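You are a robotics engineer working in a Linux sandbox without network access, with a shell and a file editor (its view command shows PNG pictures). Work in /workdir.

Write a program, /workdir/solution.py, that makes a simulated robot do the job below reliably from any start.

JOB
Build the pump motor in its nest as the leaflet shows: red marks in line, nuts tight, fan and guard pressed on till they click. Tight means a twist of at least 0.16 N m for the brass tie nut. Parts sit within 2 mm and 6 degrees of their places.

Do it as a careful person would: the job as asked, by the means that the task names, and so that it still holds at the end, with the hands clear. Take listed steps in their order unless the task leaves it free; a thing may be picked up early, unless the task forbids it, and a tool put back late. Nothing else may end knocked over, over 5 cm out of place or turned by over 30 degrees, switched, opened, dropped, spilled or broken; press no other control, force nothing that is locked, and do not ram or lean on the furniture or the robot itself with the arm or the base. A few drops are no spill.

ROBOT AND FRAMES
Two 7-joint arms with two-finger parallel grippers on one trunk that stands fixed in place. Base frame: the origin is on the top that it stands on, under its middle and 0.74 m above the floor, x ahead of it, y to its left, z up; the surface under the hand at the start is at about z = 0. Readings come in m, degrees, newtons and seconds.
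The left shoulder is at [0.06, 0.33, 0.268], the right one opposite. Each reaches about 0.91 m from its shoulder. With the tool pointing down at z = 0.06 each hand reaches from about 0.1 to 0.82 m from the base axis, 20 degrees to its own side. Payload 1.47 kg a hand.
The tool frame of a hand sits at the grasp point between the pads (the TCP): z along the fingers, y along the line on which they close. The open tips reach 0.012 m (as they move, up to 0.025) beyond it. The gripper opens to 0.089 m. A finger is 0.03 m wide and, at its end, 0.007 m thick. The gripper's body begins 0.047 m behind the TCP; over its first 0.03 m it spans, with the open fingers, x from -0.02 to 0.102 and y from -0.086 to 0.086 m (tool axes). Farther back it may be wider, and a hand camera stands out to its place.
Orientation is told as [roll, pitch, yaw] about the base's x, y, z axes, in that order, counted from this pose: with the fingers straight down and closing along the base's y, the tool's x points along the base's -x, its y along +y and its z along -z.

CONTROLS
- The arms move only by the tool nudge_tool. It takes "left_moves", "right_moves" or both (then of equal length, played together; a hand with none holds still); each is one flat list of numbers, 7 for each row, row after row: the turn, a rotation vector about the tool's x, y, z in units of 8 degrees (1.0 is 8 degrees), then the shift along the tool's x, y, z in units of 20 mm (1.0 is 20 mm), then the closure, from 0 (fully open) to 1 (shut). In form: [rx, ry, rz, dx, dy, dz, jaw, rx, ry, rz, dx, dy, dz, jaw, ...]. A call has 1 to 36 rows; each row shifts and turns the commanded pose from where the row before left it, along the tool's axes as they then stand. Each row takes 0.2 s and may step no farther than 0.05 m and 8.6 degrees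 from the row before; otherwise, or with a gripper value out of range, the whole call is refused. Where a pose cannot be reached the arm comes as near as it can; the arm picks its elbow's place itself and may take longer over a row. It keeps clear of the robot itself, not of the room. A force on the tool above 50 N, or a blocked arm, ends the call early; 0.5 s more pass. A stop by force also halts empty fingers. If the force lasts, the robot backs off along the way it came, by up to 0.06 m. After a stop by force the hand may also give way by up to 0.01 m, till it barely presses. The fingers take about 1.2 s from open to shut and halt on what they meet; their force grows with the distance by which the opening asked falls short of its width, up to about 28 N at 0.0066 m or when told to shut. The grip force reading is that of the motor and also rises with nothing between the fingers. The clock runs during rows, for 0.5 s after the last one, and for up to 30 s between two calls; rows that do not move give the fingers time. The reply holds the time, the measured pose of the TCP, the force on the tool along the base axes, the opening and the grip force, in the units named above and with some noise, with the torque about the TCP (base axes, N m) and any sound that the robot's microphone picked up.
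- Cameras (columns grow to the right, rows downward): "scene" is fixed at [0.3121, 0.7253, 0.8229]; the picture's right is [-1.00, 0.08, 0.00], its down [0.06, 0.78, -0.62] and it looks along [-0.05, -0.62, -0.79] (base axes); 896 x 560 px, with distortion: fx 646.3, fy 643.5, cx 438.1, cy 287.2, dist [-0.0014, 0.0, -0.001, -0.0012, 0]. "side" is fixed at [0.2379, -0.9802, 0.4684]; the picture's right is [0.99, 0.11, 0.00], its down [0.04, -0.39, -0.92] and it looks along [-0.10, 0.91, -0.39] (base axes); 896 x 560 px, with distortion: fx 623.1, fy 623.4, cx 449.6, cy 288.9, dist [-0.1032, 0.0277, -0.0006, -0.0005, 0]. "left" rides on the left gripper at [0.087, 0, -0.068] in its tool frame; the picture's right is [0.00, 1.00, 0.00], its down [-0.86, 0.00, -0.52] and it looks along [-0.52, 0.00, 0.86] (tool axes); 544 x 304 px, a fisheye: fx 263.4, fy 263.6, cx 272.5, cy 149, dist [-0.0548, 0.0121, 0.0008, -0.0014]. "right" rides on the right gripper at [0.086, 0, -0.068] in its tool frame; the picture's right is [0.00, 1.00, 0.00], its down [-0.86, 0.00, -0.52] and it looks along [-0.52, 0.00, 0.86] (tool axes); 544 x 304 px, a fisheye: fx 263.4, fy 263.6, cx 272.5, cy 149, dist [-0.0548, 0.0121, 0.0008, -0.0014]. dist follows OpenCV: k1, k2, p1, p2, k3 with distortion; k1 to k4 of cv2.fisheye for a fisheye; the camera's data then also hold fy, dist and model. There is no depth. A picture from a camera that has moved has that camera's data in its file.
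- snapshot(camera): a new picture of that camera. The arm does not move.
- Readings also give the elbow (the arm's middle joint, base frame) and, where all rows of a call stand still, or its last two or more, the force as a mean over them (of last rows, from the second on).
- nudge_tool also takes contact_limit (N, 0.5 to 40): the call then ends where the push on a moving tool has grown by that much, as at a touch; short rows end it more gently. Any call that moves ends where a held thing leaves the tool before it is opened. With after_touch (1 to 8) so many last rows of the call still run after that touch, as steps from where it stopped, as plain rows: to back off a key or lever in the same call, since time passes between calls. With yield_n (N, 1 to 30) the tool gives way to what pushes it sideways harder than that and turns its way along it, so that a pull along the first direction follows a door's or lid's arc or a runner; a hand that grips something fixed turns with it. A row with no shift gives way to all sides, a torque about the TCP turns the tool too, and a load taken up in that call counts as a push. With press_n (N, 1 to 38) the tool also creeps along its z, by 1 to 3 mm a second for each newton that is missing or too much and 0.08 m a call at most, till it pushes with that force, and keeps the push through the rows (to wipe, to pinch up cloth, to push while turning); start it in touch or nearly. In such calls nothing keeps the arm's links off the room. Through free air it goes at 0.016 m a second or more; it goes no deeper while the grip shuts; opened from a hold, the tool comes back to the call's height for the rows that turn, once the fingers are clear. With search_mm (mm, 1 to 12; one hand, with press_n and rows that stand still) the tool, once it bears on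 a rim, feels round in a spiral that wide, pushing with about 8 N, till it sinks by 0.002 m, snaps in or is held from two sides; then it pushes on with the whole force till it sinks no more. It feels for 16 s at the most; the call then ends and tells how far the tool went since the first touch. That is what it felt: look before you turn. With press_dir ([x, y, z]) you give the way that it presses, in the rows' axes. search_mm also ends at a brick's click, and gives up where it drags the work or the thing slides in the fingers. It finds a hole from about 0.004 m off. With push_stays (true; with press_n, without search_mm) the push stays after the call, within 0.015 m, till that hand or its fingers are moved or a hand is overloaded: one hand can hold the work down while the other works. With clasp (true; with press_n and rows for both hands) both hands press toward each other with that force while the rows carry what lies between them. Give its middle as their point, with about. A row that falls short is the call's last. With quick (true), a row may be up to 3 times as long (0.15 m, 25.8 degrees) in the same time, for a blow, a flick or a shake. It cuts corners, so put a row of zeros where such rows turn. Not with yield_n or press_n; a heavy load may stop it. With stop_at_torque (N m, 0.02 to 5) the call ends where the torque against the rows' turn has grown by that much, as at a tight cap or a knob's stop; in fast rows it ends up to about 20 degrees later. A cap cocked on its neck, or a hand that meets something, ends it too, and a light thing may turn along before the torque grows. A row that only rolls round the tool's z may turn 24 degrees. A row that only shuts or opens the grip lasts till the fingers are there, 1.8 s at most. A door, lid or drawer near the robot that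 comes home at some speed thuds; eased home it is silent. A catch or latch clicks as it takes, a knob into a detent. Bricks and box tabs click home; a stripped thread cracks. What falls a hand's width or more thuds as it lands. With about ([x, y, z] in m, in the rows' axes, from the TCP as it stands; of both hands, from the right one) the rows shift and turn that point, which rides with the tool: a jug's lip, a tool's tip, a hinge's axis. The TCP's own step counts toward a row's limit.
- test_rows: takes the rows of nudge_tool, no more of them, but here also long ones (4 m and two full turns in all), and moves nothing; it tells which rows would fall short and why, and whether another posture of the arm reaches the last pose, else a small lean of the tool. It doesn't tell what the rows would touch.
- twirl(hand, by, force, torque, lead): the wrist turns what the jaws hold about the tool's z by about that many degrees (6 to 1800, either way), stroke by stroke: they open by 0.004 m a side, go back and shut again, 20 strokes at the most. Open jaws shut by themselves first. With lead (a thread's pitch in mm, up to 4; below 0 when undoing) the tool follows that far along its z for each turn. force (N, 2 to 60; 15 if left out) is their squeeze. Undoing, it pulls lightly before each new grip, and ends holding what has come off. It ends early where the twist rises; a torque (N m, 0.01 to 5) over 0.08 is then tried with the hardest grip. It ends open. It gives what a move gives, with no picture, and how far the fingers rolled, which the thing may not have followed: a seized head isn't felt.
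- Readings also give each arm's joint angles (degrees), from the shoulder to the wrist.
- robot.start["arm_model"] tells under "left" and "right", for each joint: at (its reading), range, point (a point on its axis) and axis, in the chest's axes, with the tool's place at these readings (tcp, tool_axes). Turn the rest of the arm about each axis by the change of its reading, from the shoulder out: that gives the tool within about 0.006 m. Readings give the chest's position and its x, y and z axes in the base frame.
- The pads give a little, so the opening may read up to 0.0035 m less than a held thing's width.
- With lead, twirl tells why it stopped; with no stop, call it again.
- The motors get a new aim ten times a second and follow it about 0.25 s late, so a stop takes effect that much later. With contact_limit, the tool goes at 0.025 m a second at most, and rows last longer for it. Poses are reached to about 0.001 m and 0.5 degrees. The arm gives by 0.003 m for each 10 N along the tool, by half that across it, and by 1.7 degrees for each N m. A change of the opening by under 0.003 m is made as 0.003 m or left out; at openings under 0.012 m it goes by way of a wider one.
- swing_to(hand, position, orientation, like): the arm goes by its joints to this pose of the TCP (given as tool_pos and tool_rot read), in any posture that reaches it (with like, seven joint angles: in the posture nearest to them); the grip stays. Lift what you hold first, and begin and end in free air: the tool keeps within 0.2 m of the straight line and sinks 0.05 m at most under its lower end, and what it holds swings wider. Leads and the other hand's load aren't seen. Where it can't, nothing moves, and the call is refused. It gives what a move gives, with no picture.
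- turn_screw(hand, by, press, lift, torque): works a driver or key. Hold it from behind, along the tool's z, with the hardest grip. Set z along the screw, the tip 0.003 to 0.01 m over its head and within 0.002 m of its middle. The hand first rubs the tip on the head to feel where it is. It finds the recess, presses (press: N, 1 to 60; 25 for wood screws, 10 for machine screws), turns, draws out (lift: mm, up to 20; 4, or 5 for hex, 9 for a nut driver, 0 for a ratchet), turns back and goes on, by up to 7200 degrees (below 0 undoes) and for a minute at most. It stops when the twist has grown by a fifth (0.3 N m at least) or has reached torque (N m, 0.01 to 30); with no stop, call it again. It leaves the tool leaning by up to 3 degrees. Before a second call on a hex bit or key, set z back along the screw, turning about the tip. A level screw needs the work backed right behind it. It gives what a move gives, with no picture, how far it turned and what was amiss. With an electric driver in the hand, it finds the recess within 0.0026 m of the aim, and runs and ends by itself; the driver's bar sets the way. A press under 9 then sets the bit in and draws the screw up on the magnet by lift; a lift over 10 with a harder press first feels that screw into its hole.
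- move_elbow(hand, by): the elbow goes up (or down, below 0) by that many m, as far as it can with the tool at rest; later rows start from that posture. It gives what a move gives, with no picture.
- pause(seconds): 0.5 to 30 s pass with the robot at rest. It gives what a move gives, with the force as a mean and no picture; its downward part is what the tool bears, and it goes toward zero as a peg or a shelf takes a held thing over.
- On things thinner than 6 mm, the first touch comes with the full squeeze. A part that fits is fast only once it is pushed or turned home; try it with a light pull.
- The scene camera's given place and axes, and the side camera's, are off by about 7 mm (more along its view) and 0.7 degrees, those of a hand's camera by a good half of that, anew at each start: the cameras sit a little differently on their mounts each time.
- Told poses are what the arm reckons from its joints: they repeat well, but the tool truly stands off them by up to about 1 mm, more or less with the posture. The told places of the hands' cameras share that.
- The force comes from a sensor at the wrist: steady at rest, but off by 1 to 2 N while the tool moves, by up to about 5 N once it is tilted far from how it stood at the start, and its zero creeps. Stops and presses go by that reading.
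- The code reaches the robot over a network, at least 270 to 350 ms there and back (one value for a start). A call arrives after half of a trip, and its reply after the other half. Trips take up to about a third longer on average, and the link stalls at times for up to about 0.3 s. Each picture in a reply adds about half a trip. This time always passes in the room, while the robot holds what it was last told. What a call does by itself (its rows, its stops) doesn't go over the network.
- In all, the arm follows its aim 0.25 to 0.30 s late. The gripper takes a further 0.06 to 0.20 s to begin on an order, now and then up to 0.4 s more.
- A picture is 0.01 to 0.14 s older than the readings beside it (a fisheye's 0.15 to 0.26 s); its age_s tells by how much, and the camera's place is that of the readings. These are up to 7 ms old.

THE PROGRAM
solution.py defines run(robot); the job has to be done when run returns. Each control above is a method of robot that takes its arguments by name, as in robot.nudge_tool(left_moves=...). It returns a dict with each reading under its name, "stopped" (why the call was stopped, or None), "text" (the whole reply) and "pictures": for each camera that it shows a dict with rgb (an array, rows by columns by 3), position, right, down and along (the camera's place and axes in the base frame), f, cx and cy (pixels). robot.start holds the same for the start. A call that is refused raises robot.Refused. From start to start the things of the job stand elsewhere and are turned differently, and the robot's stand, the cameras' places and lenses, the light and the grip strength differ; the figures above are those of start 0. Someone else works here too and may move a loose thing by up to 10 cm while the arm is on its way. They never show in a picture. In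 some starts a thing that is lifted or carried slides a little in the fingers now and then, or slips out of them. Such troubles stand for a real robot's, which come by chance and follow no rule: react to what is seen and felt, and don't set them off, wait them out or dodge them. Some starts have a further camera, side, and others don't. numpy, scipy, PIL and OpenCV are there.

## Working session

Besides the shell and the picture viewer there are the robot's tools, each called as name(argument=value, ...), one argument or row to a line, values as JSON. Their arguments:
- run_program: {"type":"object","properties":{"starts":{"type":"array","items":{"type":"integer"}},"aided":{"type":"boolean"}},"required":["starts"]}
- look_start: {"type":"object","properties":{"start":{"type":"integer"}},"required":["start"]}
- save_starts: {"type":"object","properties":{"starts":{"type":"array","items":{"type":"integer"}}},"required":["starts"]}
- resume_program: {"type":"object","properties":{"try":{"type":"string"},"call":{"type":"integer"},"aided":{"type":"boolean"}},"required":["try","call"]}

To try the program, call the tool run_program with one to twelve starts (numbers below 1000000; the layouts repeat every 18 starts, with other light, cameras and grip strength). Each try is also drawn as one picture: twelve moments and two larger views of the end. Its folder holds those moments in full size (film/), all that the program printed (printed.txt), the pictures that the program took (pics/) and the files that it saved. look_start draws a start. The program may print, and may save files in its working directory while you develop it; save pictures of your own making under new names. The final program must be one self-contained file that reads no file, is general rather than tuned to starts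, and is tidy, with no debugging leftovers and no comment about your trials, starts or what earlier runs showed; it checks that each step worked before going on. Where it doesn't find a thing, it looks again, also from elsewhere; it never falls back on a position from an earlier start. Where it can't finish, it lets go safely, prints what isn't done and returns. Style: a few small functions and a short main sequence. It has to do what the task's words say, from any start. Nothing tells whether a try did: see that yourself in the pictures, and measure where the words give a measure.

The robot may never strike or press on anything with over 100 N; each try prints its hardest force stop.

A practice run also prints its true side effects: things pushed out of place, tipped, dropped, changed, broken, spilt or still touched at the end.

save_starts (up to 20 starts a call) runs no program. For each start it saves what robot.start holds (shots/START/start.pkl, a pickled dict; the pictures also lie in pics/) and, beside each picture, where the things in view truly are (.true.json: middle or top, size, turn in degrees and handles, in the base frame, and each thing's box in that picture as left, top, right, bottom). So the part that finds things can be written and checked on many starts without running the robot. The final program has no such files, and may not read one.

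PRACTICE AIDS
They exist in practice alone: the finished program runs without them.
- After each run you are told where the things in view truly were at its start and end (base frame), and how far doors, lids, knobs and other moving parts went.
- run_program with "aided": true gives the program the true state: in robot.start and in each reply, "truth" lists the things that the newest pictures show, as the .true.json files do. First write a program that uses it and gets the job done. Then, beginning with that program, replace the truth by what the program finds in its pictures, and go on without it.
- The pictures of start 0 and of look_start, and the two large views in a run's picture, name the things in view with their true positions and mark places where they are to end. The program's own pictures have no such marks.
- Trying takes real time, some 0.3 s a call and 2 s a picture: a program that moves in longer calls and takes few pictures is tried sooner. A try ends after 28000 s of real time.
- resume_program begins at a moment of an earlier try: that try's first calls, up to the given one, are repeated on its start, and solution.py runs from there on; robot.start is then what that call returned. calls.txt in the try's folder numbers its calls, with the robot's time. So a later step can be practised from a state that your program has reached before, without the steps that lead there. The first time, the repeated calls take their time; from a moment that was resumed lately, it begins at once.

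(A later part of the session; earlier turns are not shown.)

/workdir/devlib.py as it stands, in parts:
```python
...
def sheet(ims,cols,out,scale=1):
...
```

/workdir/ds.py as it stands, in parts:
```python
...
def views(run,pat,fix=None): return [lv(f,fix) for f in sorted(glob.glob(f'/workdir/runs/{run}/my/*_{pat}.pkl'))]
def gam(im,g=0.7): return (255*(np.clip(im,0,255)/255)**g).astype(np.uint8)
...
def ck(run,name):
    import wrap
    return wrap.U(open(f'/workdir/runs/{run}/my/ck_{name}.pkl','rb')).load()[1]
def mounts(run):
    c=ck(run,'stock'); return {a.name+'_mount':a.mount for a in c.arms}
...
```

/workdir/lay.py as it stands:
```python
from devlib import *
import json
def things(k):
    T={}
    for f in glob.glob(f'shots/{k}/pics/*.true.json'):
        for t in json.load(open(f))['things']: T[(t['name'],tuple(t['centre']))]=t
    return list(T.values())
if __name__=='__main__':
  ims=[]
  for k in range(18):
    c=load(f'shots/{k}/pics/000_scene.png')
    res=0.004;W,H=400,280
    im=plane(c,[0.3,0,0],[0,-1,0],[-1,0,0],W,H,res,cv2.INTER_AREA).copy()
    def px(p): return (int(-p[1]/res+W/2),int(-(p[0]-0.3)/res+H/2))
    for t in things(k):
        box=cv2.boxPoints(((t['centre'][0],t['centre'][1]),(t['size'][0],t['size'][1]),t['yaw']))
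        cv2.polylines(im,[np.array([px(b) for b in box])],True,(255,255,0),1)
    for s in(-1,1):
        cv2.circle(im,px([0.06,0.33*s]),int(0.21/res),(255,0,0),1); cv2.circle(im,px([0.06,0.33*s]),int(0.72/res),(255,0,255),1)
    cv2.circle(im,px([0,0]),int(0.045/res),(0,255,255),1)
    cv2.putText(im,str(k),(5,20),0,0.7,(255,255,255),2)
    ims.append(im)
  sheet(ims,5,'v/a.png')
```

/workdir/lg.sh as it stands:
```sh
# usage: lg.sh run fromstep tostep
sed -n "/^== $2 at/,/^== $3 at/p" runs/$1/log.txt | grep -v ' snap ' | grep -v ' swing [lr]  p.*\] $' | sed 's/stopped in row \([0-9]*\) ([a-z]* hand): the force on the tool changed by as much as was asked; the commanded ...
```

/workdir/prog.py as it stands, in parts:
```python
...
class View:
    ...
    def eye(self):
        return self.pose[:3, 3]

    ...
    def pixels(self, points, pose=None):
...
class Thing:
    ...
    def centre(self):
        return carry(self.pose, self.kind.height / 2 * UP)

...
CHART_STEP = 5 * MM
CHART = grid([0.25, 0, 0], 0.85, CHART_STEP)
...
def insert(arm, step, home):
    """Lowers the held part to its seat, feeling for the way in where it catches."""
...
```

View /workdir/runs/017_start63/film.png

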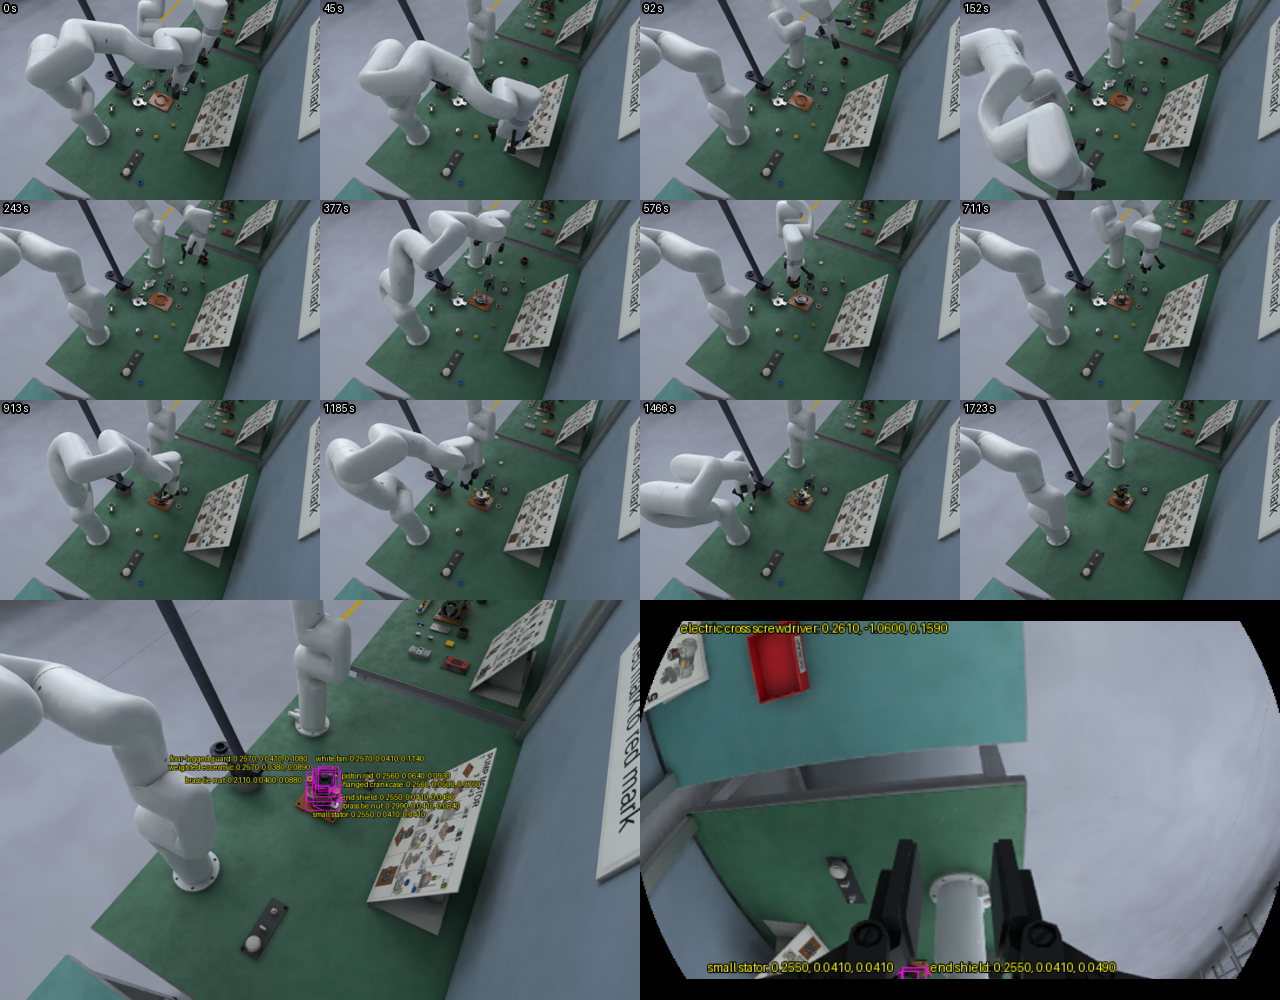

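```bash
cd /workdir; for s in 55 58 60 63; do echo $s;  grep "SEATED \(eccen\|red\|rod\|colla\|fan\|guard\)" runs/017_start$s/log.txt | sed 's/TRUE.*; crank/crank/; s/nut[^;]*;//g' ; done 2>&1 | cut -c1-250; echo; sed -n '/^== s9 at/,/^== end at/p' runs/017_start63/log.txt | sed -n '/^HOME/,/^SEATED/p' | grep -v "MOTOR\|SEATED" | sed 's/stopped in row/STOP/; s/(.*//' | cut -c1-170 | head -90
```

```text
55
SEATED eccen True crank 0.4,2.3 z49 y3 t5; eccen -0.6,2.1 z82 y-2 t3;  nut 3.3,-42.0 z84 y97 t5
58
SEATED eccen True crank -0.5,0.3 z50 y-1 t3; eccen -0.5,0.5 z80 y3 t2;  nut 1.0,43.7 z77 y4 t0
SEATED red True crank 0.5,1.9 z50 y1 t3; eccen 0.6,1.1 z80 y12 t2; red -2.5,0.9 z89 y2 t2;  nut 0.0,44.9 z77 y6 t0
60
SEATED eccen True crank -1.1,0.2 z49 y1 t3; eccen -0.1,-0.3 z81 y1 t2;  nut 1.2,-44.5 z82 y-60 t0
63
SEATED eccen True crank -0.3,0.6 z50 y1 t2; eccen 0.7,0.7 z80 y-0 t2;  nut 1.1,-44.3 z81 y21 t0
SEATED red False crank -1.5,2.1 z50 y1 t2; eccen -1.5,3.7 z80 y3 t2; red -4.5,3.9 z88 y-93 t2;  nut 0.6,-42.1 z81 y21 t0
SEATED rod True crank -0.4,-0.4 z50 y1 t2; eccen -0.4,0.3 z80 y3 t2; red -3.4,0.5 z88 y-92 t2; rod -23.4,0.5 z75 y1 t2;  nut 1.5,-44.5 z81 y21 t0
SEATED colla True crank -0.7,-0.4 z50 y-1 t2; eccen -0.7,0.3 z80 y1 t2; red -3.7,0.6 z88 y-94 t2; rod -23.7,1.2 z75 y-1 t2; colla -0.7,0.5 z96 y45 t2;  nut -0.2,-44.6 z81 y19 t0
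SEATED fan True crank -0.7,0.0 z50 y-1 t2; eccen -0.7,0.5 z80 y3 t2; red -3.7,1.0 z88 y-93 t2; rod -23.6,1.5 z75 y-2 t2; colla -0.7,0.9 z97 y47 t2;   fan -0.7,0.9 z106 y174 t2
SEATED guard True crank -0.0,-1.0 z50 y-1 t2; eccen -1.0,-0.2 z80 y3 t2; red -4.0,0.1 z88 y-92 t2; rod -23.0,-0.4 z75 y-1 t2; colla -0.0,0.0 z96 y48 t2;   fan -0.0,0.0 z106 y175 t2; guard -0.0,0.0 z73 y1 t2

HOME [254.7  42.2 114.7]
577 1325.3 nudge l contact=4 p[254.6 42.1 162.6] r[0.0 0.0 72.9] F[-0.29 -0.57 -1.05] g18.9  
578 1326.9 nudge l contact=4 p[254.6 42.4 160.5] r[0.3 -0.3 73.4] F[-0.27 -0.34 -0.99] g18.9  
579 1330.2 nudge l contact=4 p[254.7 42.1 150.2] r[0.0 0.0 73.4] F[-0.32 -0.42 -0.84] g18.9  
580 1336.7 nudge l contact=4 p[254.7 42.2 116.0] r[0.0 0.0 73.4] F[0.0 -0.6 -0.4] g18.9  STOP 28 
581 1338.5 nudge l  p[254.7 42.2 115.9] r[0.4 0.4 73.4] F[-0.17 -0.59 -0.08] g25.6  
582 1340.4 nudge l  p[254.5 42.3 179.5] r[0.3 0.4 73.4] F[-0.2 -0.5 -0.2] g25.6  
583 1342.1 nudge l  p[270.1 84.8 178.8] r[0.4 0.5 73.4] F[-0.2 -0.6 -0.5] g25.6  
584 1343.2 nudge l  p[269.9 84.4 178.7] r[0.4 0.4 73.4] F[-0.2 -0.63 -0.43] g25.6  
585 snap left seateccen
HOME [254.2  43.5 115.6]
607 1376.4 nudge l contact=4 p[254.8 43.7 129.4] r[0.4 -0.2 120.1] F[-0.18 -0.47 -0.62] g32.0  
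608 1377.9 nudge l contact=4 p[254.4 43.8 127.4] r[0.4 0.3 119.7] F[-0.13 -0.52 -0.41] g32.0  
609 1381.1 nudge l contact=4 p[254.3 43.8 118.0] r[0.4 -0.1 120.2] F[0.19 -0.85 -0.05] g32.0  
610 1382.6 nudge l contact=4 p[254.1 43.5 118.0] r[-0.1 -0.1 120.1] F[0.0 -0.2 0.5] g32.0  STOP 3 
611 1392.6 nudge l press_n=8 search_=3 p[257.9 44.8 116.8] r[0.6 -0.3 120.2] F[0.14 -0.01 7.23] g32.0  the left tool went since the first touch: [0.0036, 0.0017, -0.001] 
612 1394.1 nudge l  p[258.2 44.8 116.8] r[0.6 -0.4 120.2] F[-0.58 -0.47 -0.28] g38.0  
613 1395.7 nudge l  p[258.3 44.8 171.6] r[0.6 -0.3 120.2] F[-0.3 -0.5 -0.4] g38.0  
614 1396.8 nudge l  p[253.4 43.5 171.4] r[0.6 -0.3 120.1] F[0.1 -0.3 -0.3] g38.0  
615 1398.4 nudge l  p[231.8 82.8 171.4] r[0.6 -0.3 120.2] F[-0.1 -0.3 -0.7] g38.0  
616 1399.5 nudge l  p[232.0 82.3 171.5] r[0.6 -0.3 120.2] F[-0.07 -0.41 -0.58] g38.0  
617 snap left seatred
HOME [256.9  43.  114. ]
669 1500.6 nudge r contact=4 p[257.0 43.1 129.2] r[0.2 0.1 90.0] F[0.46 -0.47 -0.83] g38.7  
670 1502.2 nudge r contact=4 p[257.0 43.1 126.9] r[0.2 0.1 90.0] F[0.78 -0.38 -0.59] g38.7  
671 1505.5 nudge r contact=4 p[256.8 43.2 117.3] r[-0.1 0.6 90.5] F[0.77 -0.32 -0.73] g38.7  
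672 1507.4 nudge r contact=4 p[257.3 43.4 115.4] r[0.2 0.0 90.3] F[0.7 -0.6 0.3] g38.7  STOP 5 
673 1508.9 nudge r  p[257.4 42.8 115.0] r[0.2 0.0 90.4] F[0.5 -0.29 -0.21] g44.9  
674 1510.8 nudge r  p[255.8 42.5 182.7] r[0.1 -0.1 90.4] F[0.1 -0.4 -0.5] g44.9  
675 1512.0 nudge r  p[254.8 41.7 182.7] r[0.1 0.0 90.4] F[0.6 -0.3 -0.6] g44.9  
676 1513.7 nudge r  p[254.0 87.0 182.9] r[0.2 0.0 90.4] F[0.7 -0.1 -0.6] g44.9  
677 1514.8 nudge r  p[254.1 86.6 182.9] r[0.2 0.0 90.4] F[0.74 -0.13 -0.57] g44.9  
678 snap right seatrod
HOME [258.2  42.1 124.5]
699 1549.5 nudge r contact=4 p[257.6 41.5 156.8] r[-0.2 0.1 -117.9] F[0.54 -0.28 -0.36] g21.2  
700 1551.3 nudge r contact=4 p[258.6 42.1 154.4] r[0.2 -0.1 -118.0] F[0.73 -0.42 -0.32] g21.2  
701 1554.6 nudge r contact=4 p[258.1 42.3 144.6] r[-0.2 0.1 -117.9] F[0.33 -0.2 -0.41] g21.2  
702 1559.4 nudge r contact=4 p[257.9 42.5 125.5] r[0.2 -0.2 -117.9] F[0.2 -0.9 -0.2] g21.2  STOP 20 
703 1561.2 nudge r  p[257.9 42.5 125.5] r[0.2 -0.2 -117.9] F[0.26 -0.7 -0.61] g27.6  
704 1563.0 nudge r  p[258.5 41.8 172.8] r[0.2 -0.2 -117.9] F[0.3 -0.1 -0.4] g27.6  
705 1564.8 nudge r  p[235.7 2.5 171.8] r[0.2 -0.2 -117.9] F[0.6 -0.4 -0.5] g27.6  
706 1565.9 nudge r  p[235.9 2.6 171.8] r[0.2 -0.2 -117.9] F[0.56 -0.37 -0.41] g27.6  
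707 snap right seatcolla
HOME [256.8  39.9 134. ]
730 1602.8 nudge r contact=4 p[257.1 40.3 156.3] r[-0.2 0.0 -118.1] F[0.55 -0.4 -0.68] g48.8  
731 1604.4 nudge r contact=4 p[256.8 39.9 153.4] r[0.1 0.4 -117.6] F[0.7 -0.31 -0.25] g48.8  
732 1607.8 nudge r contact=4 p[256.6 40.5 144.4] r[-0.2 0.0 -118.1] F[0.74 0.03 -0.48] g48.8  
733 1611.0 nudge r contact=4 p[256.6 40.4 135.3] r[-0.4 0.6 -118.1] F[0.2 -0.2 0.2] g48.8  STOP 12 
734 1616.3 nudge r contact=27 p[257.7 42.5 134.2] r[-0.5 1.1 -118.0] F[-2.3 -4.3 17.6] g48.8  
735 1618.7 nudge r  p[257.5 42.2 134.5] r[-0.5 1.1 -118.1] F[0.48 -0.58 0.07] g54.9  
736 1620.2 nudge r  p[256.7 40.2 148.3] r[-0.3 0.5 -118.1] F[0.3 -0.3 -0.1] g54.9  
737 1622.0 nudge r  p[256.8 40.1 148.0] r[-0.3 0.5 -118.1] F[0.28 -0.13 -0.17] g14.0  
738 1623.5 nudge r contact=4 p[257.0 40.7 146.8] r[-0.3 0.4 -118.1] F[0.3 -0.4 0.5] g14.0  STOP 3 
739 1630.4 nudge r contact=35 p[257.9 42.9 145.8] r[-0.4 0.9 -118.1] F[-3.9 -8.8 26.9] g14.8  heard: snap
740 1631.7 nudge r  p[255.4 37.7 158.1] r[-0.3 0.5 -118.1] F[0.5 0.0 0.3] g13.7  
741 1632.8 nudge r  p[256.9 39.9 171.9] r[-0.3 0.5 -118.1] F[0.0 -0.2 -0.5] g14.0  
742 1634.3 nudge r  p[235.7 0.5 171.5] r[-0.3 0.5 -118.1] F[0.5 -0.1 -0.3] g14.0  
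743 1635.4 nudge r  p[235.8 0.8 171.5] r[-0.3 0.5 -118.1] F[0.54 0.05 -0.27] g14.0  
744 snap right seatfan
HOME [257.3  40.9 155.7]
775 1680.4 nudge r contact=4 p[257.1 41.0 170.0] r[0.3 0.3 -72.6] F[0.61 -0.08 -0.36] g24.1  
776 1682.1 nudge r contact=4 p[257.2 41.0 167.1] r[0.2 0.3 -72.6] F[0.29 -0.11 -0.51] g24.1  
777 1685.6 nudge r contact=4 p[256.2 41.0 159.1] r[0.6 0.4 -72.1] F[-0.47 -0.93 2.08] g24.1  STOP 12 
778 1703.2 nudge r press_n=8 search_=3 p[257.4 41.5 157.8] r[0.3 0.4 -71.4] F[0.79 -1.55 7.29] g24.1  the right tool went since the first touch: [0.0008, 0.0004, -0.0009]
779 1708.8 nudge r contact=27 p[258.4 43.9 156.3] r[0.7 0.8 -72.3] F[-2.3 -6.6 22.6] g24.1  heard: snap
780 1711.0 nudge r  p[258.1 42.8 156.3] r[0.5 0.7 -72.5] F[0.02 -0.61 -0.2] g29.6  
781 1712.9 nudge r  p[256.1 40.4 212.1] r[0.6 0.7 -72.0] F[0.1 0.2 -0.3] g29.6  
782 1714.0 nudge r  p[255.5 41.4 225.5] r[0.6 0.7 -72.0] F[0.2 -0.2 -0.2] g29.6  
783 1715.6 nudge r  p[267.9 -3.7 225.7] r[0.5 0.7 -72.0] F[0.3 -0.2 -0.9] g29.6  
784 1716.7 nudge r  p[267.9 -3.2 225.8] r[0.5 0.6 -72.0] F[0.2 -0.16 -0.71] g29.6  
785 snap right seatguard
```

```bash
cd /workdir; cat > lg.sh <<'E'
# usage: lg.sh run from to   compact log
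sed -n "/^== $2 at/,/^== ${3:-zzz} at/p" runs/$1/log.txt | sed 's/stopped in row/STOP/; s/(\(left\|right\) hand): the force on the tool changed.*//; s/it found no way there; nothing moved//; s/every row is in reach/ok/; s/  *$//' | cut -c1-${W:-170}
E
sh lg.sh 017_start56 s0 end | tail -42
```

```text
164 312.5 swing l  p[-175.0 45.6 171.4] r[0.2 -10.0 -40.8] F[0.3 -0.8 -1.1] g62.1 q[133 -15 1 142 -12 54 -79]
165 test ok
166 313.9 nudge l  p[-175.2 45.6 171.7] r[0.2 -10.0 -40.7] F[0.16 -0.86 -1.01] g62.1
167 snap left asideshiel
168 317.7 swing l  p[-180.0 85.8 171.7] r[0.1 -9.9 91.1] F[0.4 -0.9 -0.8] g62.1 q[126 -15 4 141 9 62 37]
169 test ok
170 319.1 nudge l  p[-180.0 85.9 171.7] r[0.1 -9.9 91.0] F[0.25 -0.75 -0.97] g62.1
171 snap left asideshiel
172 322.4 nudge l contact=10 p[-180.0 86.9 131.5] r[0.1 -9.9 91.0] F[0.0 -0.7 -1.0] g62.1
173 327.0 nudge l contact=10 p[-179.9 86.3 39.0] r[-0.1 -10.1 91.4] F[-0.1 -0.9 -0.7] g62.1
174 332.2 nudge l contact=3 p[-180.2 87.2 23.9] r[-0.1 -10.2 91.5] F[0.2 -0.7 0.4] g62.1  STOP 21
175 333.7 nudge l  p[-180.2 87.2 23.8] r[-0.1 -10.2 91.4] F[0.16 -0.79 0.25] g77.5
176 336.3 nudge l  p[-179.9 86.6 132.1] r[-0.1 -10.1 91.5] F[0.1 -0.7 0.2] g77.5
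177 337.7 nudge l  p[-180.3 86.0 171.8] r[-0.1 -10.1 91.4] F[0.2 -1.0 0.3] g77.5
178 338.9 nudge l  p[-180.2 86.0 171.4] r[-0.1 -10.2 91.4] F[0.19 -0.89 0.37] g77.5
179 340.2 swing l  p[-179.9 80.0 172.1] r[-0.1 -0.1 91.0] F[0.2 -0.7 0.5] g77.5 q[130 -20 4 146 2 54 44]
180 test ok
OVER shiel left rank 1 lean 0 heading -89 crowd 0.0
181 341.6 nudge l  p[-179.8 79.9 172.2] r[-0.1 -0.1 91.0] F[0.22 -0.61 0.4] g77.5
182 snap left takeshiel
CONFIRM 1.34 shiel [-179.7 81.3 0.3] y2 t0 ERR 0.3,0.3,0.3 y-0.4
183 344.9 nudge l contact=10 p[-180.1 80.3 131.6] r[-0.1 -0.1 91.0] F[0.1 -0.8 0.5] g77.5
184 345.9 nudge l  p[-180.1 80.4 131.7] r[-0.1 -0.1 90.5] F[0.27 -0.73 0.56] g77.5
185 snap left takeshiel
CONFIRM 1.28 shiel [-179.6 81.0 0.9] y1 t0 ERR 0.4,0.0,0.9 y-0.5
186 351.3 nudge l contact=5 p[-180.6 80.1 43.0] r[0.2 0.2 91.5] F[0.4 -0.5 0.5] g77.5
187 353.2 nudge l contact=5 p[-178.9 80.8 32.8] r[0.2 0.3 91.5] F[0.3 -0.6 0.4] g77.5
188 355.1 nudge l  p[-179.0 80.9 33.0] r[0.3 0.3 91.5] F[0.12 -0.58 0.64] g62.1
189 357.4 nudge l  p[-180.7 80.1 133.0] r[0.1 0.1 91.5] F[0.3 -1.0 -1.2] g62.1
190 358.9 nudge l  p[-179.5 81.1 173.1] r[0.1 0.1 91.4] F[0.2 -0.6 -1.1] g62.1
TAKEN left shiel [-179.6 81.3 141.1] y1 t0 ERR 0.4,0.3,1.1 y0.3
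191 362.8 swing l  p[-145.6 101.0 269.1] r[0.0 -0.1 23.2] F[0.4 -0.8 -0.9] g62.1 q[129 -34 2 140 1 73 -26]
192 364.4 swing l  p[-29.9 139.8 172.2] r[0.1 0.3 64.3] F[0.5 -0.4 -0.9] g62.1 q[112 -56 3 168 2 68 -3]
193 test ok
194 365.8 nudge l  p[-29.9 139.8 172.2] r[0.1 0.4 64.4] F[0.44 -0.56 -0.78] g62.1
195 snap left asideshiel
196 367.5 swing l  p[-59.8 139.9 172.2] r[0.0 0.2 57.9] F[0.2 -0.8 -1.1] g62.1 q[120 -51 2 166 2 65 -2]
197 test ok
198 369.0 nudge l  p[-59.5 140.0 172.1] r[0.0 0.2 58.0] F[0.32 -0.85 -0.9] g62.1
199 snap left asideshiel
PRINT STOPPED there is no bare spot for the end shield 0
== end at call 199 cpu 54
```

```bash
cd /workdir; cat > /tmp/a.py <<'E'
import sys; sys.path.insert(0,'/workdir')
from ds import *
import devlib
ims=[]
for run,name in (('017_start56','s0'),('017_start57','s0'),('017_start59','s0'),('017_start58','s11')):
    c=ck(run,name); a=np.dstack([(1-c.covered)*160]*3).astype(np.uint8)
    room=ndimage.distance_transform_edt(c.covered<0.5)*CHART_STEP
    a[room>0.085]=(0,200,0)
    for t in c.things:
        i=np.round((t.centre[:2]-CHART[0,0,:2])/CHART_STEP).astype(int); cv2.circle(a,(i[1],i[0]),2,(255,0,0),-1)
    ims.append(cv2.resize(a[60:300,20:-20][::-1,::-1].copy(),None,fx=2,fy=2,interpolation=0))
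devlib.sheet(ims,2,'v/a.png')
E
python /tmp/a.py
```

```text
(no output)
```

View /workdir/v/a.png

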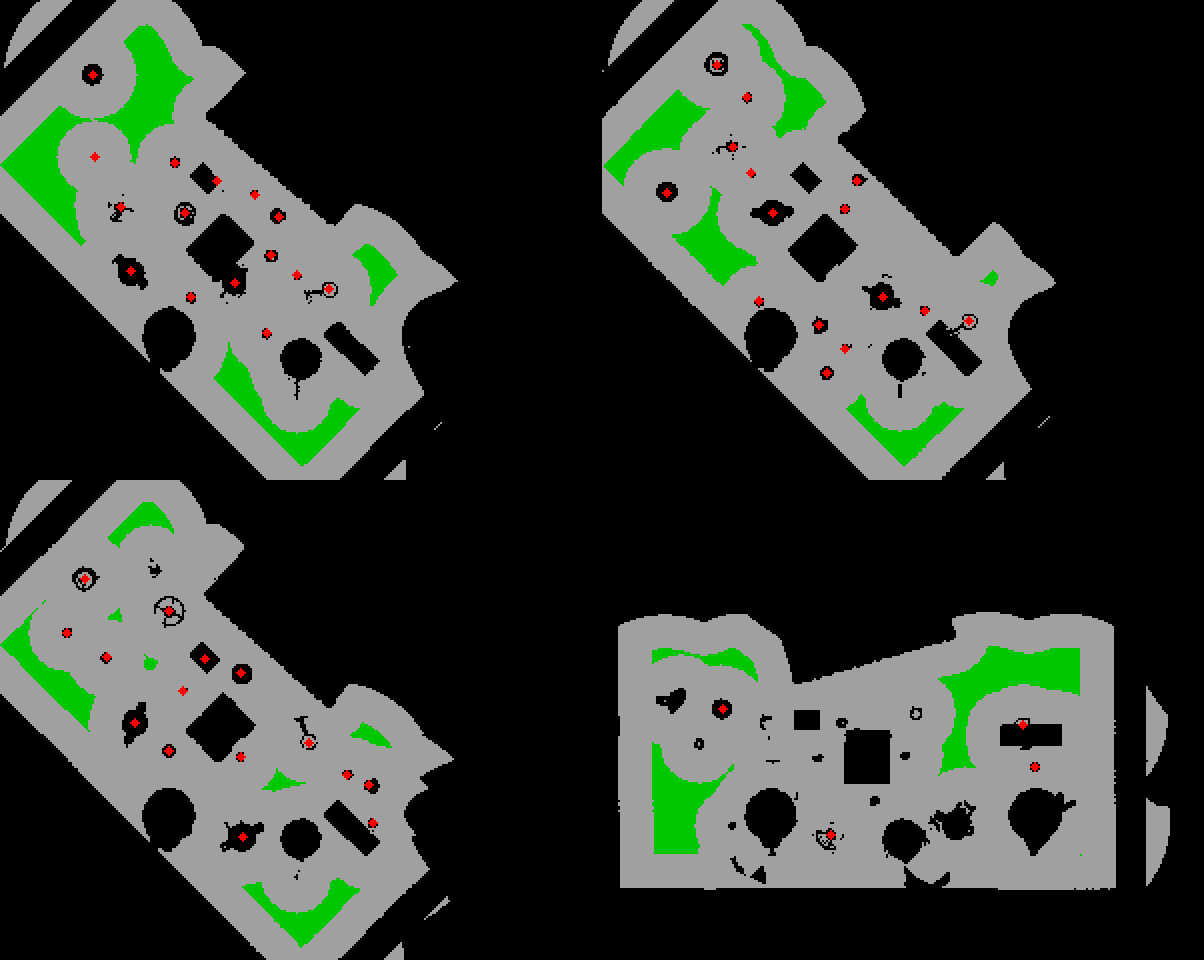

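```bash
cd /workdir; sh lg.sh 017_start56 s0 end | grep -v "nudge\|test ok" | head -22; cat > /tmp/a.py <<'E'
import sys; sys.path.insert(0,'/workdir')
from ds import *
import devlib
ims=[]
for run,tag in (('017_start56','asideshiel'),('017_start57','asideshiel'),('017_start58','asiderod')):
    for v in views(run,tag,mounts(run))[:3]:
        near=norm(CHART[...,:2]-v.eye[:2],axis=-1)<0.65*v.eye[2]
        bare,seen=v.bare(CHART[near]); im=gam(v.rgb).copy()
        for p,b,s in zip(v.pixels(CHART[near]),bare,seen):
            if s and not b: cv2.circle(im,np.round(p).astype(int),1,(255,0,0),-1)
        cv2.circle(im,np.round(v.pixels(v.tool[:3,3]*[1,1,0])).astype(int),5,(255,255,0),1)
        ims.append(im[:,70:470])
devlib.sheet(ims,3,'v/a.png')
E
python /tmp/a.py
```

```text
== s0 at call 145 cpu 50
147 276.6 swing l  p[258.8 131.5 219.7] r[0.0 19.9 90.0] F[0.1 -0.7 0.1] g78.0 q[33 -50 0 162 20 59 -66]
148 279.1 swing l  p[214.0 420.4 219.9] r[0.1 -10.0 -134.3] F[-0.3 -0.8 0.5] g78.0 q[-34 -54 0 158 2 86 12]
149 280.4 swing l  p[213.6 419.7 171.8] r[0.0 -10.1 -134.5] F[-0.3 -0.7 0.3] g78.0 q[-33 -52 0 165 2 77 12]
OVER shiel left rank 1 lean -10 heading 46 crowd 0.01
152 snap left takeshiel
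CONFIRM 1.27 shiel [218.8 424.2 0.3] y136 t0 ERR -0.2,0.2,0.3 y-0.5
155 snap left takeshiel
CONFIRM 1.24 shiel [218.5 424.3 -0.1] y135 t0 ERR -0.5,0.3,-0.1 y-0.5
TAKEN left shiel [218.2 424.6 148.2] y135 t0 ERR 0.2,0.6,-0.8 y-0.5
161 304.0 swing l  p[237.8 238.4 292.3] r[0.3 -5.3 164.4] F[0.1 -0.8 -1.1] g62.1 q[25 -52 0 146 2 92 10]
162 306.3 swing l  p[76.5 148.8 408.2] r[0.1 -0.1 103.3] F[0.0 -0.9 -1.0] g62.1 q[82 -53 1 127 1 106 6]
163 308.6 swing l  p[-76.2 206.6 390.3] r[-0.1 0.3 110.8] F[0.1 -1.0 -1.0] g62.1 q[136 -54 1 131 0 104 68]
164 312.5 swing l  p[-175.0 45.6 171.4] r[0.2 -10.0 -40.8] F[0.3 -0.8 -1.1] g62.1 q[133 -15 1 142 -12 54 -79]
167 snap left asideshiel
168 317.7 swing l  p[-180.0 85.8 171.7] r[0.1 -9.9 91.1] F[0.4 -0.9 -0.8] g62.1 q[126 -15 4 141 9 62 37]
171 snap left asideshiel
179 340.2 swing l  p[-179.9 80.0 172.1] r[-0.1 -0.1 91.0] F[0.2 -0.7 0.5] g77.5 q[130 -20 4 146 2 54 44]
OVER shiel left rank 1 lean 0 heading -89 crowd 0.0
182 snap left takeshiel
CONFIRM 1.34 shiel [-179.7 81.3 0.3] y2 t0 ERR 0.3,0.3,0.3 y-0.4
185 snap left takeshiel
```

View /workdir/v/a.png

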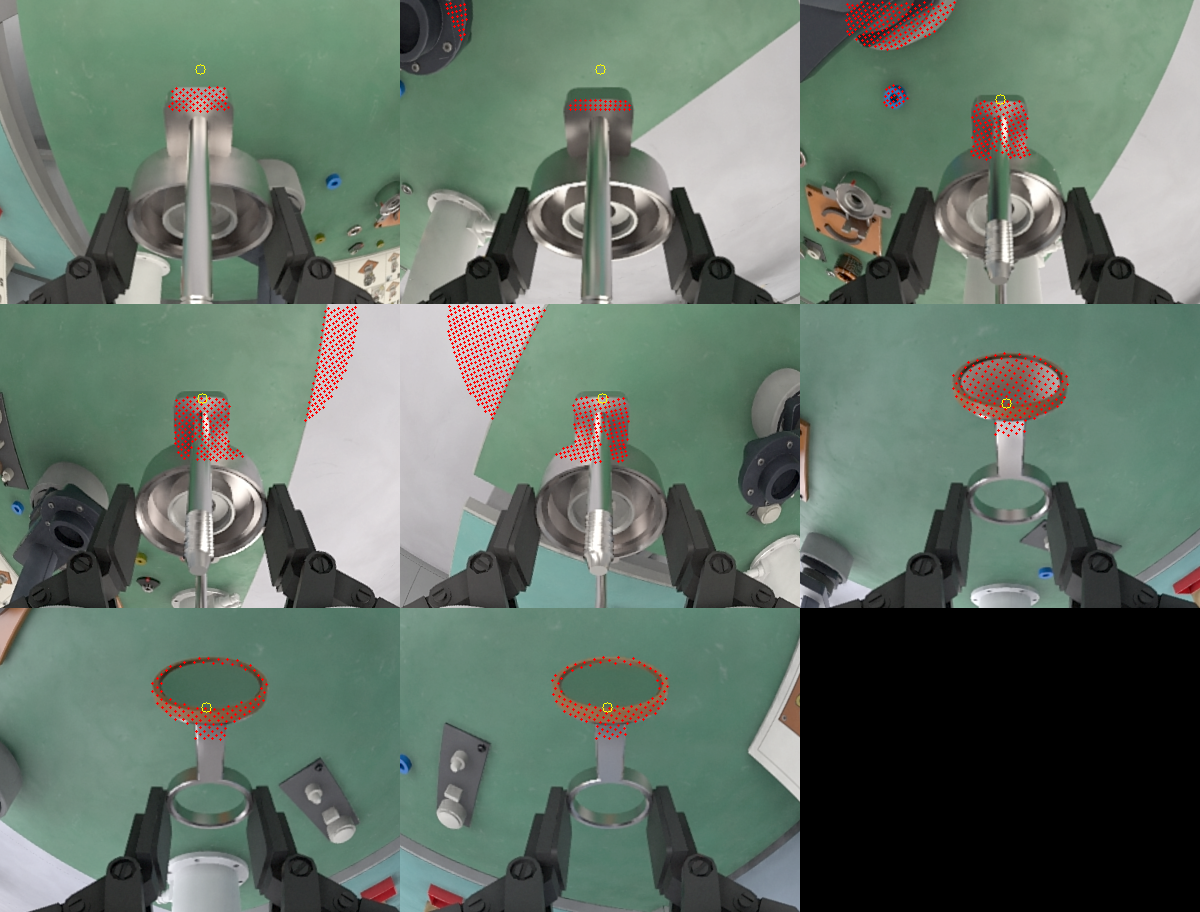

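```bash
cd /workdir; echo 60; sh lg.sh 017_start60 s10 end | head -20; echo 62;  sh lg.sh 017_start62 s7 end | head -20; echo 65; sh lg.sh 017_start65 s6 end | head -20; echo 70; sh lg.sh 017_start70 s9 end | head -20
```

```text
60
== s10 at call 540 cpu 62
541 1208.3 nudge l  p[23.2 748.8 380.1] r[0.0 0.0 -85.0] F[-0.06 -0.08 -0.79] g47.6
542 1211.6 swing r  p[426.8 -462.5 279.9] r[-0.3 -0.3 87.2] F[0.0 -0.3 0.9] g25.6 q[-23 -17 3 126 1 71 72]
543 1214.8 swing r  p[24.3 -747.7 379.9] r[-0.2 -0.1 84.9] F[0.1 -0.4 0.6] g26.0 q[-92 -11 -3 103 0 87 0]
544 1217.5 swing l  p[423.2 480.9 365.9] r[-0.2 -0.1 -87.9] F[-0.1 0.0 -0.7] g47.6 q[-21 -16 -1 111 0 86 70]
545 1220.1 swing l  p[294.8 49.1 349.2] r[0.0 0.0 -90.7] F[-0.2 -0.3 -0.3] g47.6 q[47 -22 2 118 1 83 138]
546 1223.8 swing l  p[171.1 -191.6 120.5] r[0.0 -0.1 105.0] F[-0.4 -0.3 -0.5] g47.6 q[75 19 3 111 -1 50 4]
547 test left hand would fall short: row 2 (row 2: the arm would meet the other arm; short by 0.02 m and 0.0 degrees; another posture of the arm reaches the last pose)
548 1225.3 nudge l  p[171.2 -191.5 120.8] r[0.0 0.0 105.1] F[-0.38 -0.21 -0.85] g47.6
549 1227.2 swing l  p[171.1 -191.7 121.2] r[0.1 -0.1 150.0] F[0.0 -0.1 -0.7] g47.6 q[80 19 -2 111 1 50 47]
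550 test left hand would fall short: row 2 (row 2: the arm would meet the other arm; short by 0.02 m and 0.0 degrees; no clear posture reaches the last pose from here; it
551 1228.7 nudge l  p[171.2 -191.6 121.1] r[0.1 -0.1 149.9] F[-0.05 -0.11 -0.65] g47.6
552 1231.6 swing l  p[233.0 7.6 349.8] r[0.0 0.1 -102.4] F[0.2 0.1 -0.9] g47.6 q[60 -22 2 118 1 83 139]
553 1237.4 swing l  p[196.3 -160.3 120.9] r[0.1 0.1 0.2] F[-0.1 -0.1 -0.7] g47.6 q[76 15 -1 117 0 48 -106]
554 test left hand would fall short: row 3 (row 3: the arm would meet the other arm; short by 0.021 m and 0.0 degrees; another posture of the arm reaches the last pose)
555 1239.2 nudge l  p[196.3 -160.3 121.2] r[0.1 0.1 0.2] F[-0.18 0.07 -0.59] g47.6
556 1245.0 swing l  p[235.0 9.2 349.7] r[0.1 0.0 -102.1] F[-0.2 -0.2 -0.7] g47.6 q[58 -22 3 119 1 83 138]
557 1246.8 swing l  p[196.5 -160.6 120.8] r[-0.2 0.0 -149.9] F[-0.1 -0.3 -0.6] g47.6 q[74 15 0 117 0 49 104]
558 test left hand would fall short: row 3 (row 3: the arm would meet the other arm; short by 0.02 m and 0.0 degrees; another posture of the arm reaches the last pose)
559 1248.3 nudge l  p[196.6 -160.6 120.9] r[0.0 -0.1 -149.8] F[0.03 -0.13 -0.67] g47.6
62
== s7 at call 428 cpu 56
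429 960.9 nudge l  p[22.8 748.3 379.8] r[-0.1 -0.2 -84.9] F[0.05 0.24 -0.17] g36.7
430 963.2 swing r  p[358.9 -491.8 289.4] r[-2.0 -0.5 136.8] F[0.0 -0.6 0.1] g31.7 q[-36 -27 5 133 4 75 11]
431 966.2 swing r  p[24.5 -748.1 379.7] r[0.2 -0.1 85.0] F[-0.3 -0.8 0.6] g31.7 q[-92 -11 -3 103 -1 87 1]
432 968.7 swing l  p[413.3 502.7 366.2] r[-0.1 -0.2 -84.3] F[0.0 0.3 0.1] g36.7 q[-24 -16 -2 111 0 85 70]
433 971.3 swing l  p[328.7 81.1 349.5] r[0.0 0.1 -83.7] F[0.0 0.4 0.3] g36.7 q[43 -22 0 118 0 83 139]
434 974.5 swing l  p[241.6 -248.6 211.1] r[-0.2 -10.0 150.0] F[0.2 0.4 -0.1] g36.7 q[69 36 2 69 5 83 40]
435 test left hand would fall short: row 1, 2, 3 (row 1: the arm would meet the other arm; short by 0.012 m and 0.0 degrees; no clear posture reaches the last pose from h
436 976.2 nudge l  p[241.9 -248.2 211.0] r[-0.2 -10.0 150.1] F[0.14 0.24 -0.16] g36.7
437 978.7 swing l  p[141.3 33.1 268.8] r[-0.1 0.1 80.7] F[0.2 0.2 -0.1] g36.7 q[74 -34 0 141 0 73 -25]
438 982.0 swing l  p[241.8 -248.4 211.0] r[-0.2 9.9 -29.8] F[0.3 0.4 0.1] g36.7 q[68 35 4 70 4 82 -140]
439 test left hand would fall short: row 1, 2, 3 (row 1: the arm would meet the other arm; short by 0.012 m and 0.0 degrees; no clear posture reaches the last pose from h
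440 983.7 nudge l  p[242.0 -248.1 210.9] r[-0.2 9.9 -29.8] F[0.16 0.34 -0.06] g36.7
441 987.0 swing l  p[147.4 34.8 268.8] r[0.2 0.1 81.5] F[-0.2 0.2 0.0] g36.7 q[72 -34 1 140 1 73 -26]
442 990.0 swing l  p[204.4 -49.6 180.9] r[-0.1 -0.1 -175.6] F[-0.2 0.4 -0.1] g36.7 q[64 -9 5 134 1 54 73]
443 992.1 swing l  p[227.1 -210.3 211.1] r[0.1 -9.9 -120.1] F[0.2 0.4 -0.2] g36.7 q[69 14 1 104 9 56 126]
444 test left hand would fall short: row 2, 3 (row 2: the arm would meet the other arm; short by 0.008 m and 0.0 degrees; no clear posture reaches the last pose from here
445 993.8 nudge l  p[227.1 -210.1 211.0] r[0.1 -9.9 -120.1] F[0.11 0.38 -0.1] g36.7
446 997.4 swing l  p[210.6 -204.8 124.3] r[0.1 19.8 105.2] F[0.1 0.1 -0.1] g36.7 q[72 13 3 126 -1 21 0]
447 test left hand would fall short: row 2, 3 (row 2: the arm would meet the other arm; short by 0.012 m and 0.0 degrees; no clear posture reaches the last pose from here
65
== s6 at call 523 cpu 57
524 1025.2 nudge r  p[185.9 168.5 176.5] r[0.1 0.2 179.9] F[-0.38 0.04 -0.23] g36.3
525 1026.9 swing r  p[170.8 66.8 188.8] r[0.1 0.1 -158.1] F[-0.2 0.1 -0.4] g36.3 q[72 -8 2 133 0 56 52]
526 1031.9 swing r  p[57.5 140.5 158.9] r[-0.2 -20.0 75.1] F[-0.2 -0.3 0.3] g36.3 q[87 -5 4 142 -13 24 -153]
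527 test right hand would fall short: row 8, 9 (row 8: the arm would meet the robot's body; short by 0.004 m and 0.0 degrees; no clear posture reaches the last pose from 
528 1034.0 nudge l  p[24.1 748.8 379.9] r[-0.2 -0.2 -85.0] F[-0.39 -0.2 0.03] g36.7
529 1036.3 swing r  p[486.6 -115.0 226.1] r[10.4 -10.1 -44.6] F[-0.2 0.0 -0.1] g36.3 q[27 -7 2 129 -9 46 -102]
530 1038.5 swing r  p[437.7 -593.4 300.6] r[7.5 0.6 -160.7] F[-0.5 -0.3 0.0] g36.3 q[-33 -9 0 116 -4 66 -51]
531 1040.7 swing r  p[22.2 -747.9 380.2] r[-0.2 0.0 85.1] F[-0.3 -0.1 -0.2] g36.3 q[-92 -11 -3 103 0 87 0]
532 1043.9 swing l  p[362.1 488.2 291.0] r[0.2 -10.3 -151.9] F[-0.7 -0.1 -0.1] g36.7 q[-26 -18 -2 123 0 85 1]
533 1046.4 swing l  p[247.3 174.7 204.7] r[0.2 -20.2 141.5] F[-0.4 0.0 0.0] g36.7 q[40 -26 -1 144 0 82 1]
534 1048.8 swing l  p[21.7 203.8 125.0] r[0.1 -29.8 74.8] F[-0.4 0.0 -0.1] g36.7 q[105 -34 1 165 1 80 0]
535 test left hand would fall short: row 3, 4, 5, 6 (row 3: the arm would meet the robot's body; short by 0.017 m and 0.0 degrees; another posture of the arm reaches the 
536 1050.4 nudge l  p[21.8 203.5 125.2] r[0.2 -29.8 75.0] F[-0.44 0.0 0.01] g36.7
537 1052.8 swing l  p[-36.2 192.8 361.7] r[-0.2 0.2 -9.7] F[-0.6 -0.1 0.0] g36.7 q[123 -60 1 138 1 102 -66]
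538 1055.0 swing l  p[17.2 202.0 124.7] r[-0.1 -40.3 45.0] F[-0.6 -0.2 0.1] g36.7 q[119 -22 4 159 -7 82 -10]
539 test left hand would fall short: row 2, 3, 4, 5, 6, 7 (row 2: the arm would meet the robot's body; short by 0.009 m and 0.0 degrees; no clear posture reaches the last
540 1056.6 nudge l  p[17.0 201.9 125.0] r[0.0 -40.2 44.9] F[-0.6 -0.2 0.02] g36.7
541 1058.9 swing l  p[-23.8 184.5 361.8] r[-0.2 0.3 -4.4] F[-0.7 -0.5 0.2] g36.7 q[118 -60 1 138 1 102 -66]
542 1061.4 swing l  p[26.4 151.0 407.7] r[0.1 0.0 87.7] F[-0.4 -0.2 0.0] g36.7 q[97 -53 2 127 1 106 6]
70
== s9 at call 718 cpu 118
719 1597.6 nudge r  p[253.1 -236.1 172.7] r[-0.1 -0.4 -152.3] F[1.13 -0.12 0.77] g36.3
720 1600.2 swing r  p[50.0 -148.4 408.0] r[0.1 0.1 -78.8] F[1.1 -0.3 0.9] g36.3 q[90 -53 1 127 1 106 -10]
721 1604.0 swing r  p[-50.1 -236.6 454.7] r[-0.2 0.0 113.9] F[1.0 0.0 0.9] g36.3 q[139 -54 0 118 0 116 -155]
722 1606.2 swing r  p[-163.3 -82.2 197.7] r[-0.3 0.1 58.5] F[1.3 -0.1 1.2] g36.3 q[129 -25 2 146 1 59 -108]
- swing_to REFUSED  {'position': [-0.183, -0.011, 0.129], 'like': [127.255, -4.603, 0.0, 139.923, -0.006, 44.688, -44.514]}
723 1607.5 nudge r  p[-163.3 -82.4 197.9] r[-0.2 0.0 58.6] F[1.17 -0.27 0.98] g36.3
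- swing_to REFUSED  {'position': [-0.183, -0.011, 0.129], 'like': [127.269, -4.625, 0.0, 139.947, -0.006, 44.686, 60.5]}
724 1608.9 nudge r  p[-163.3 -82.4 197.9] r[-0.2 0.0 58.6] F[1.16 -0.26 0.99] g36.3
- swing_to REFUSED  {'position': [-0.183, -0.011, 0.129], 'like': [127.265, -4.59, 0.0, 139.909, -0.006, 44.689, -104.504]}
725 1611.3 nudge l  p[341.3 227.6 380.2] r[0.0 0.2 159.9] F[-0.71 -0.27 -0.46] g35.5
726 1614.5 swing r  p[-195.5 -94.2 384.1] r[0.0 0.1 -5.9] F[1.4 0.0 0.9] g36.3 q[133 -24 3 115 2 89 -38]
727 1617.1 swing r  p[-8.8 -114.2 232.7] r[0.1 0.2 43.6] F[0.9 0.1 0.6] g36.3 q[107 -52 0 157 1 76 -117]
728 1618.7 swing r  p[124.9 -101.0 230.3] r[-0.2 0.2 15.9] F[1.0 -0.2 0.9] g36.3 q[74 -49 0 156 0 74 -122]
729 1622.6 swing r  p[90.4 -23.8 269.3] r[0.1 -0.1 -120.4] F[0.8 0.2 0.4] g36.3 q[86 -34 -1 140 -1 73 26]
730 1624.8 swing r  p[375.2 -186.1 311.3] r[-0.2 0.2 -172.3] F[0.8 -0.3 1.0] g36.3 q[24 -26 0 128 0 78 17]
731 1627.8 swing r  p[374.3 -550.0 348.5] r[0.0 0.2 136.5] F[1.2 -0.2 0.5] g36.3 q[-34 -18 -1 116 0 82 9]
732 1630.7 swing r  p[24.1 -747.8 379.9] r[0.1 0.1 84.9] F[1.1 0.5 0.7] g36.3 q[-91 -11 -3 104 -1 87 1]
733 1635.8 swing l  p[253.8 193.1 229.7] r[0.0 0.1 -93.5] F[-0.6 -0.3 -0.5] g35.5 q[32 -50 2 156 2 74 120]
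734 1637.6 swing l  p[235.5 64.9 300.1] r[0.1 -0.1 -79.3] F[-0.6 -0.2 -0.8] g35.5 q[53 -32 3 134 2 78 156]
```

```bash
cd /workdir; for s in 62 63 65 70 58; do echo == $s; sh lg.sh 017_start$s s0 end | grep -B9 "didn't close" | grep -v "snap" | cut -c1-150 | head -9; done
```

```text
== 62
CONFIRM 1.78 black [166.8 19.5 0.0] y0 t0 ERR -0.2,0.5,0.0
219 425.3 nudge l contact=10 p[166.8 20.3 62.0] r[0.0 0.1 104.8] F[0.1 -0.2 0.3] g41.6
220 426.4 nudge l  p[166.9 20.2 62.3] r[0.0 0.1 104.8] F[0.02 -0.27 0.24] g41.6
CONFIRM 0.91 black [166.8 19.5 0.0] y0 t0 ERR -65.2,1.5,0.0
222 428.9 nudge l contact=5 p[166.4 19.3 39.6] r[0.0 0.1 104.8] F[0.2 -0.5 0.3] g41.6
223 430.8 nudge l contact=5 p[167.5 18.8 29.5] r[0.0 0.1 105.3] F[-0.1 -0.5 0.1] g41.6
224 432.6 nudge l  p[167.2 18.8 29.5] r[0.0 0.1 105.3] F[-0.16 -0.25 0.14] g0.0
225 434.5 nudge l  p[167.2 18.8 29.5] r[0.0 0.1 105.3] F[-0.17 -0.22 0.12] g41.6
PRINT Trying again: the fingers didn't close on the black-sealed bearing.
== 63
CONFIRM 1.77 black [419.6 20.4 0.0] y-61 t0 ERR -0.4,0.4,0.0
237 466.4 nudge r contact=10 p[419.9 19.7 62.3] r[0.2 -0.1 -135.4] F[0.8 0.3 -0.5] g41.2
238 467.5 nudge r  p[419.9 19.7 62.5] r[0.2 -0.1 -135.4] F[0.73 0.18 -0.47] g41.2
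CONFIRM 1.72 black [419.4 20.4 0.6] y-61 t0 ERR -0.6,0.4,0.6
240 470.1 nudge r contact=5 p[419.4 21.1 39.7] r[0.2 -0.2 -135.4] F[0.5 -0.1 -0.7] g41.2
241 471.8 nudge r contact=5 p[418.9 20.2 30.3] r[-0.1 0.4 -135.9] F[0.7 0.2 -0.4] g41.2
242 473.7 nudge r  p[419.2 20.0 32.4] r[-0.1 0.4 -135.9] F[0.66 -0.49 2.28] g0.0
243 475.8 nudge r  p[419.1 19.5 32.2] r[-0.2 0.4 -135.8] F[0.59 0.26 0.09] g41.2
PRINT Trying again: the fingers didn't close on the black-sealed bearing.
== 65
CONFIRM 1.57 black [43.4 151.0 0.0] y-0 t0 ERR 0.4,0.0,0.0
226 457.9 nudge r contact=10 p[42.6 151.1 62.6] r[-0.1 -0.1 -150.2] F[-0.5 -0.5 0.3] g41.6
227 458.9 nudge r  p[42.7 151.0 62.8] r[-0.1 -0.1 -150.2] F[-0.47 -0.55 0.25] g41.6
CONFIRM 1.58 black [43.4 150.9 0.2] y-0 t0 ERR 0.4,-0.1,0.2
229 461.4 nudge r contact=5 p[43.4 150.6 38.9] r[0.1 0.4 -150.2] F[-0.3 -0.1 -0.3] g41.6
230 463.1 nudge r contact=5 p[43.3 151.5 30.5] r[0.0 -0.1 -149.7] F[-0.4 -0.3 0.4] g41.6
231 465.1 nudge r  p[43.3 151.4 32.2] r[0.0 -0.1 -149.7] F[-0.18 -0.9 2.44] g0.0  STOP 2 (right hand): the held thing left the tool; the commanded pos
232 466.8 nudge r  p[43.3 151.4 32.1] r[-0.1 -0.1 -149.7] F[0.0 -0.3 0.68] g41.6
PRINT Trying again: the fingers didn't close on the black-sealed bearing.
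== 70
CONFIRM 1.84 black [179.9 -10.0 0.1] y-40 t0 ERR -0.1,-0.0,0.1
308 632.3 nudge l contact=10 p[179.7 -9.6 62.3] r[0.0 0.1 109.6] F[-0.1 0.1 -0.6] g41.4
309 633.3 nudge l  p[179.6 -9.5 62.5] r[0.0 0.1 109.6] F[-0.09 0.01 -0.68] g41.4
CONFIRM 1.69 black [180.1 -10.0 0.9] y-40 t0 ERR 0.1,-0.0,0.9
311 635.7 nudge l contact=5 p[180.6 -9.8 40.6] r[0.0 0.1 110.1] F[-0.1 -0.1 -0.5] g41.4
312 637.5 nudge l contact=5 p[180.6 -10.3 30.3] r[0.0 0.0 109.6] F[-0.2 -0.4 -0.4] g41.4
313 639.5 nudge l  p[180.7 -11.0 31.9] r[0.0 0.1 109.7] F[-0.69 0.18 2.52] g0.0
314 641.6 nudge l  p[180.4 -10.8 32.1] r[0.0 0.0 109.7] F[-0.58 -0.1 0.11] g41.1
PRINT Trying again: the fingers didn't close on the black-sealed bearing.
== 58
CONFIRM 1.30 rod [283.7 -299.2 3.6] y10 t10 ERR -0.5,-0.6,0.3 y-0.1
646 1478.1 nudge r contact=10 p[286.5 -299.1 88.8] r[-0.1 -9.6 -170.1] F[-0.1 -0.6 0.4] g55.2
647 1479.2 nudge r  p[286.6 -299.1 89.0] r[-0.1 -9.5 -170.1] F[-0.25 -0.61 0.38] g55.2
CONFIRM 1.25 rod [283.8 -299.1 3.8] y10 t10 ERR -0.4,-0.5,0.5 y-0.0
649 1482.8 nudge r contact=5 p[288.2 -298.5 39.8] r[-0.1 -9.6 -170.2] F[-0.6 -1.3 0.7] g55.2
650 1484.7 nudge r contact=5 p[289.0 -297.5 33.2] r[-0.1 -9.6 -170.1] F[0.1 -0.9 1.2] g55.2  STOP 4
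651 1485.7 nudge r  p[289.0 -297.5 33.2] r[-0.1 -9.6 -170.2] F[0.26 -0.96 1.05] g55.2
PRINT Trying again: the fingers didn't close on the piston rod.
--
```

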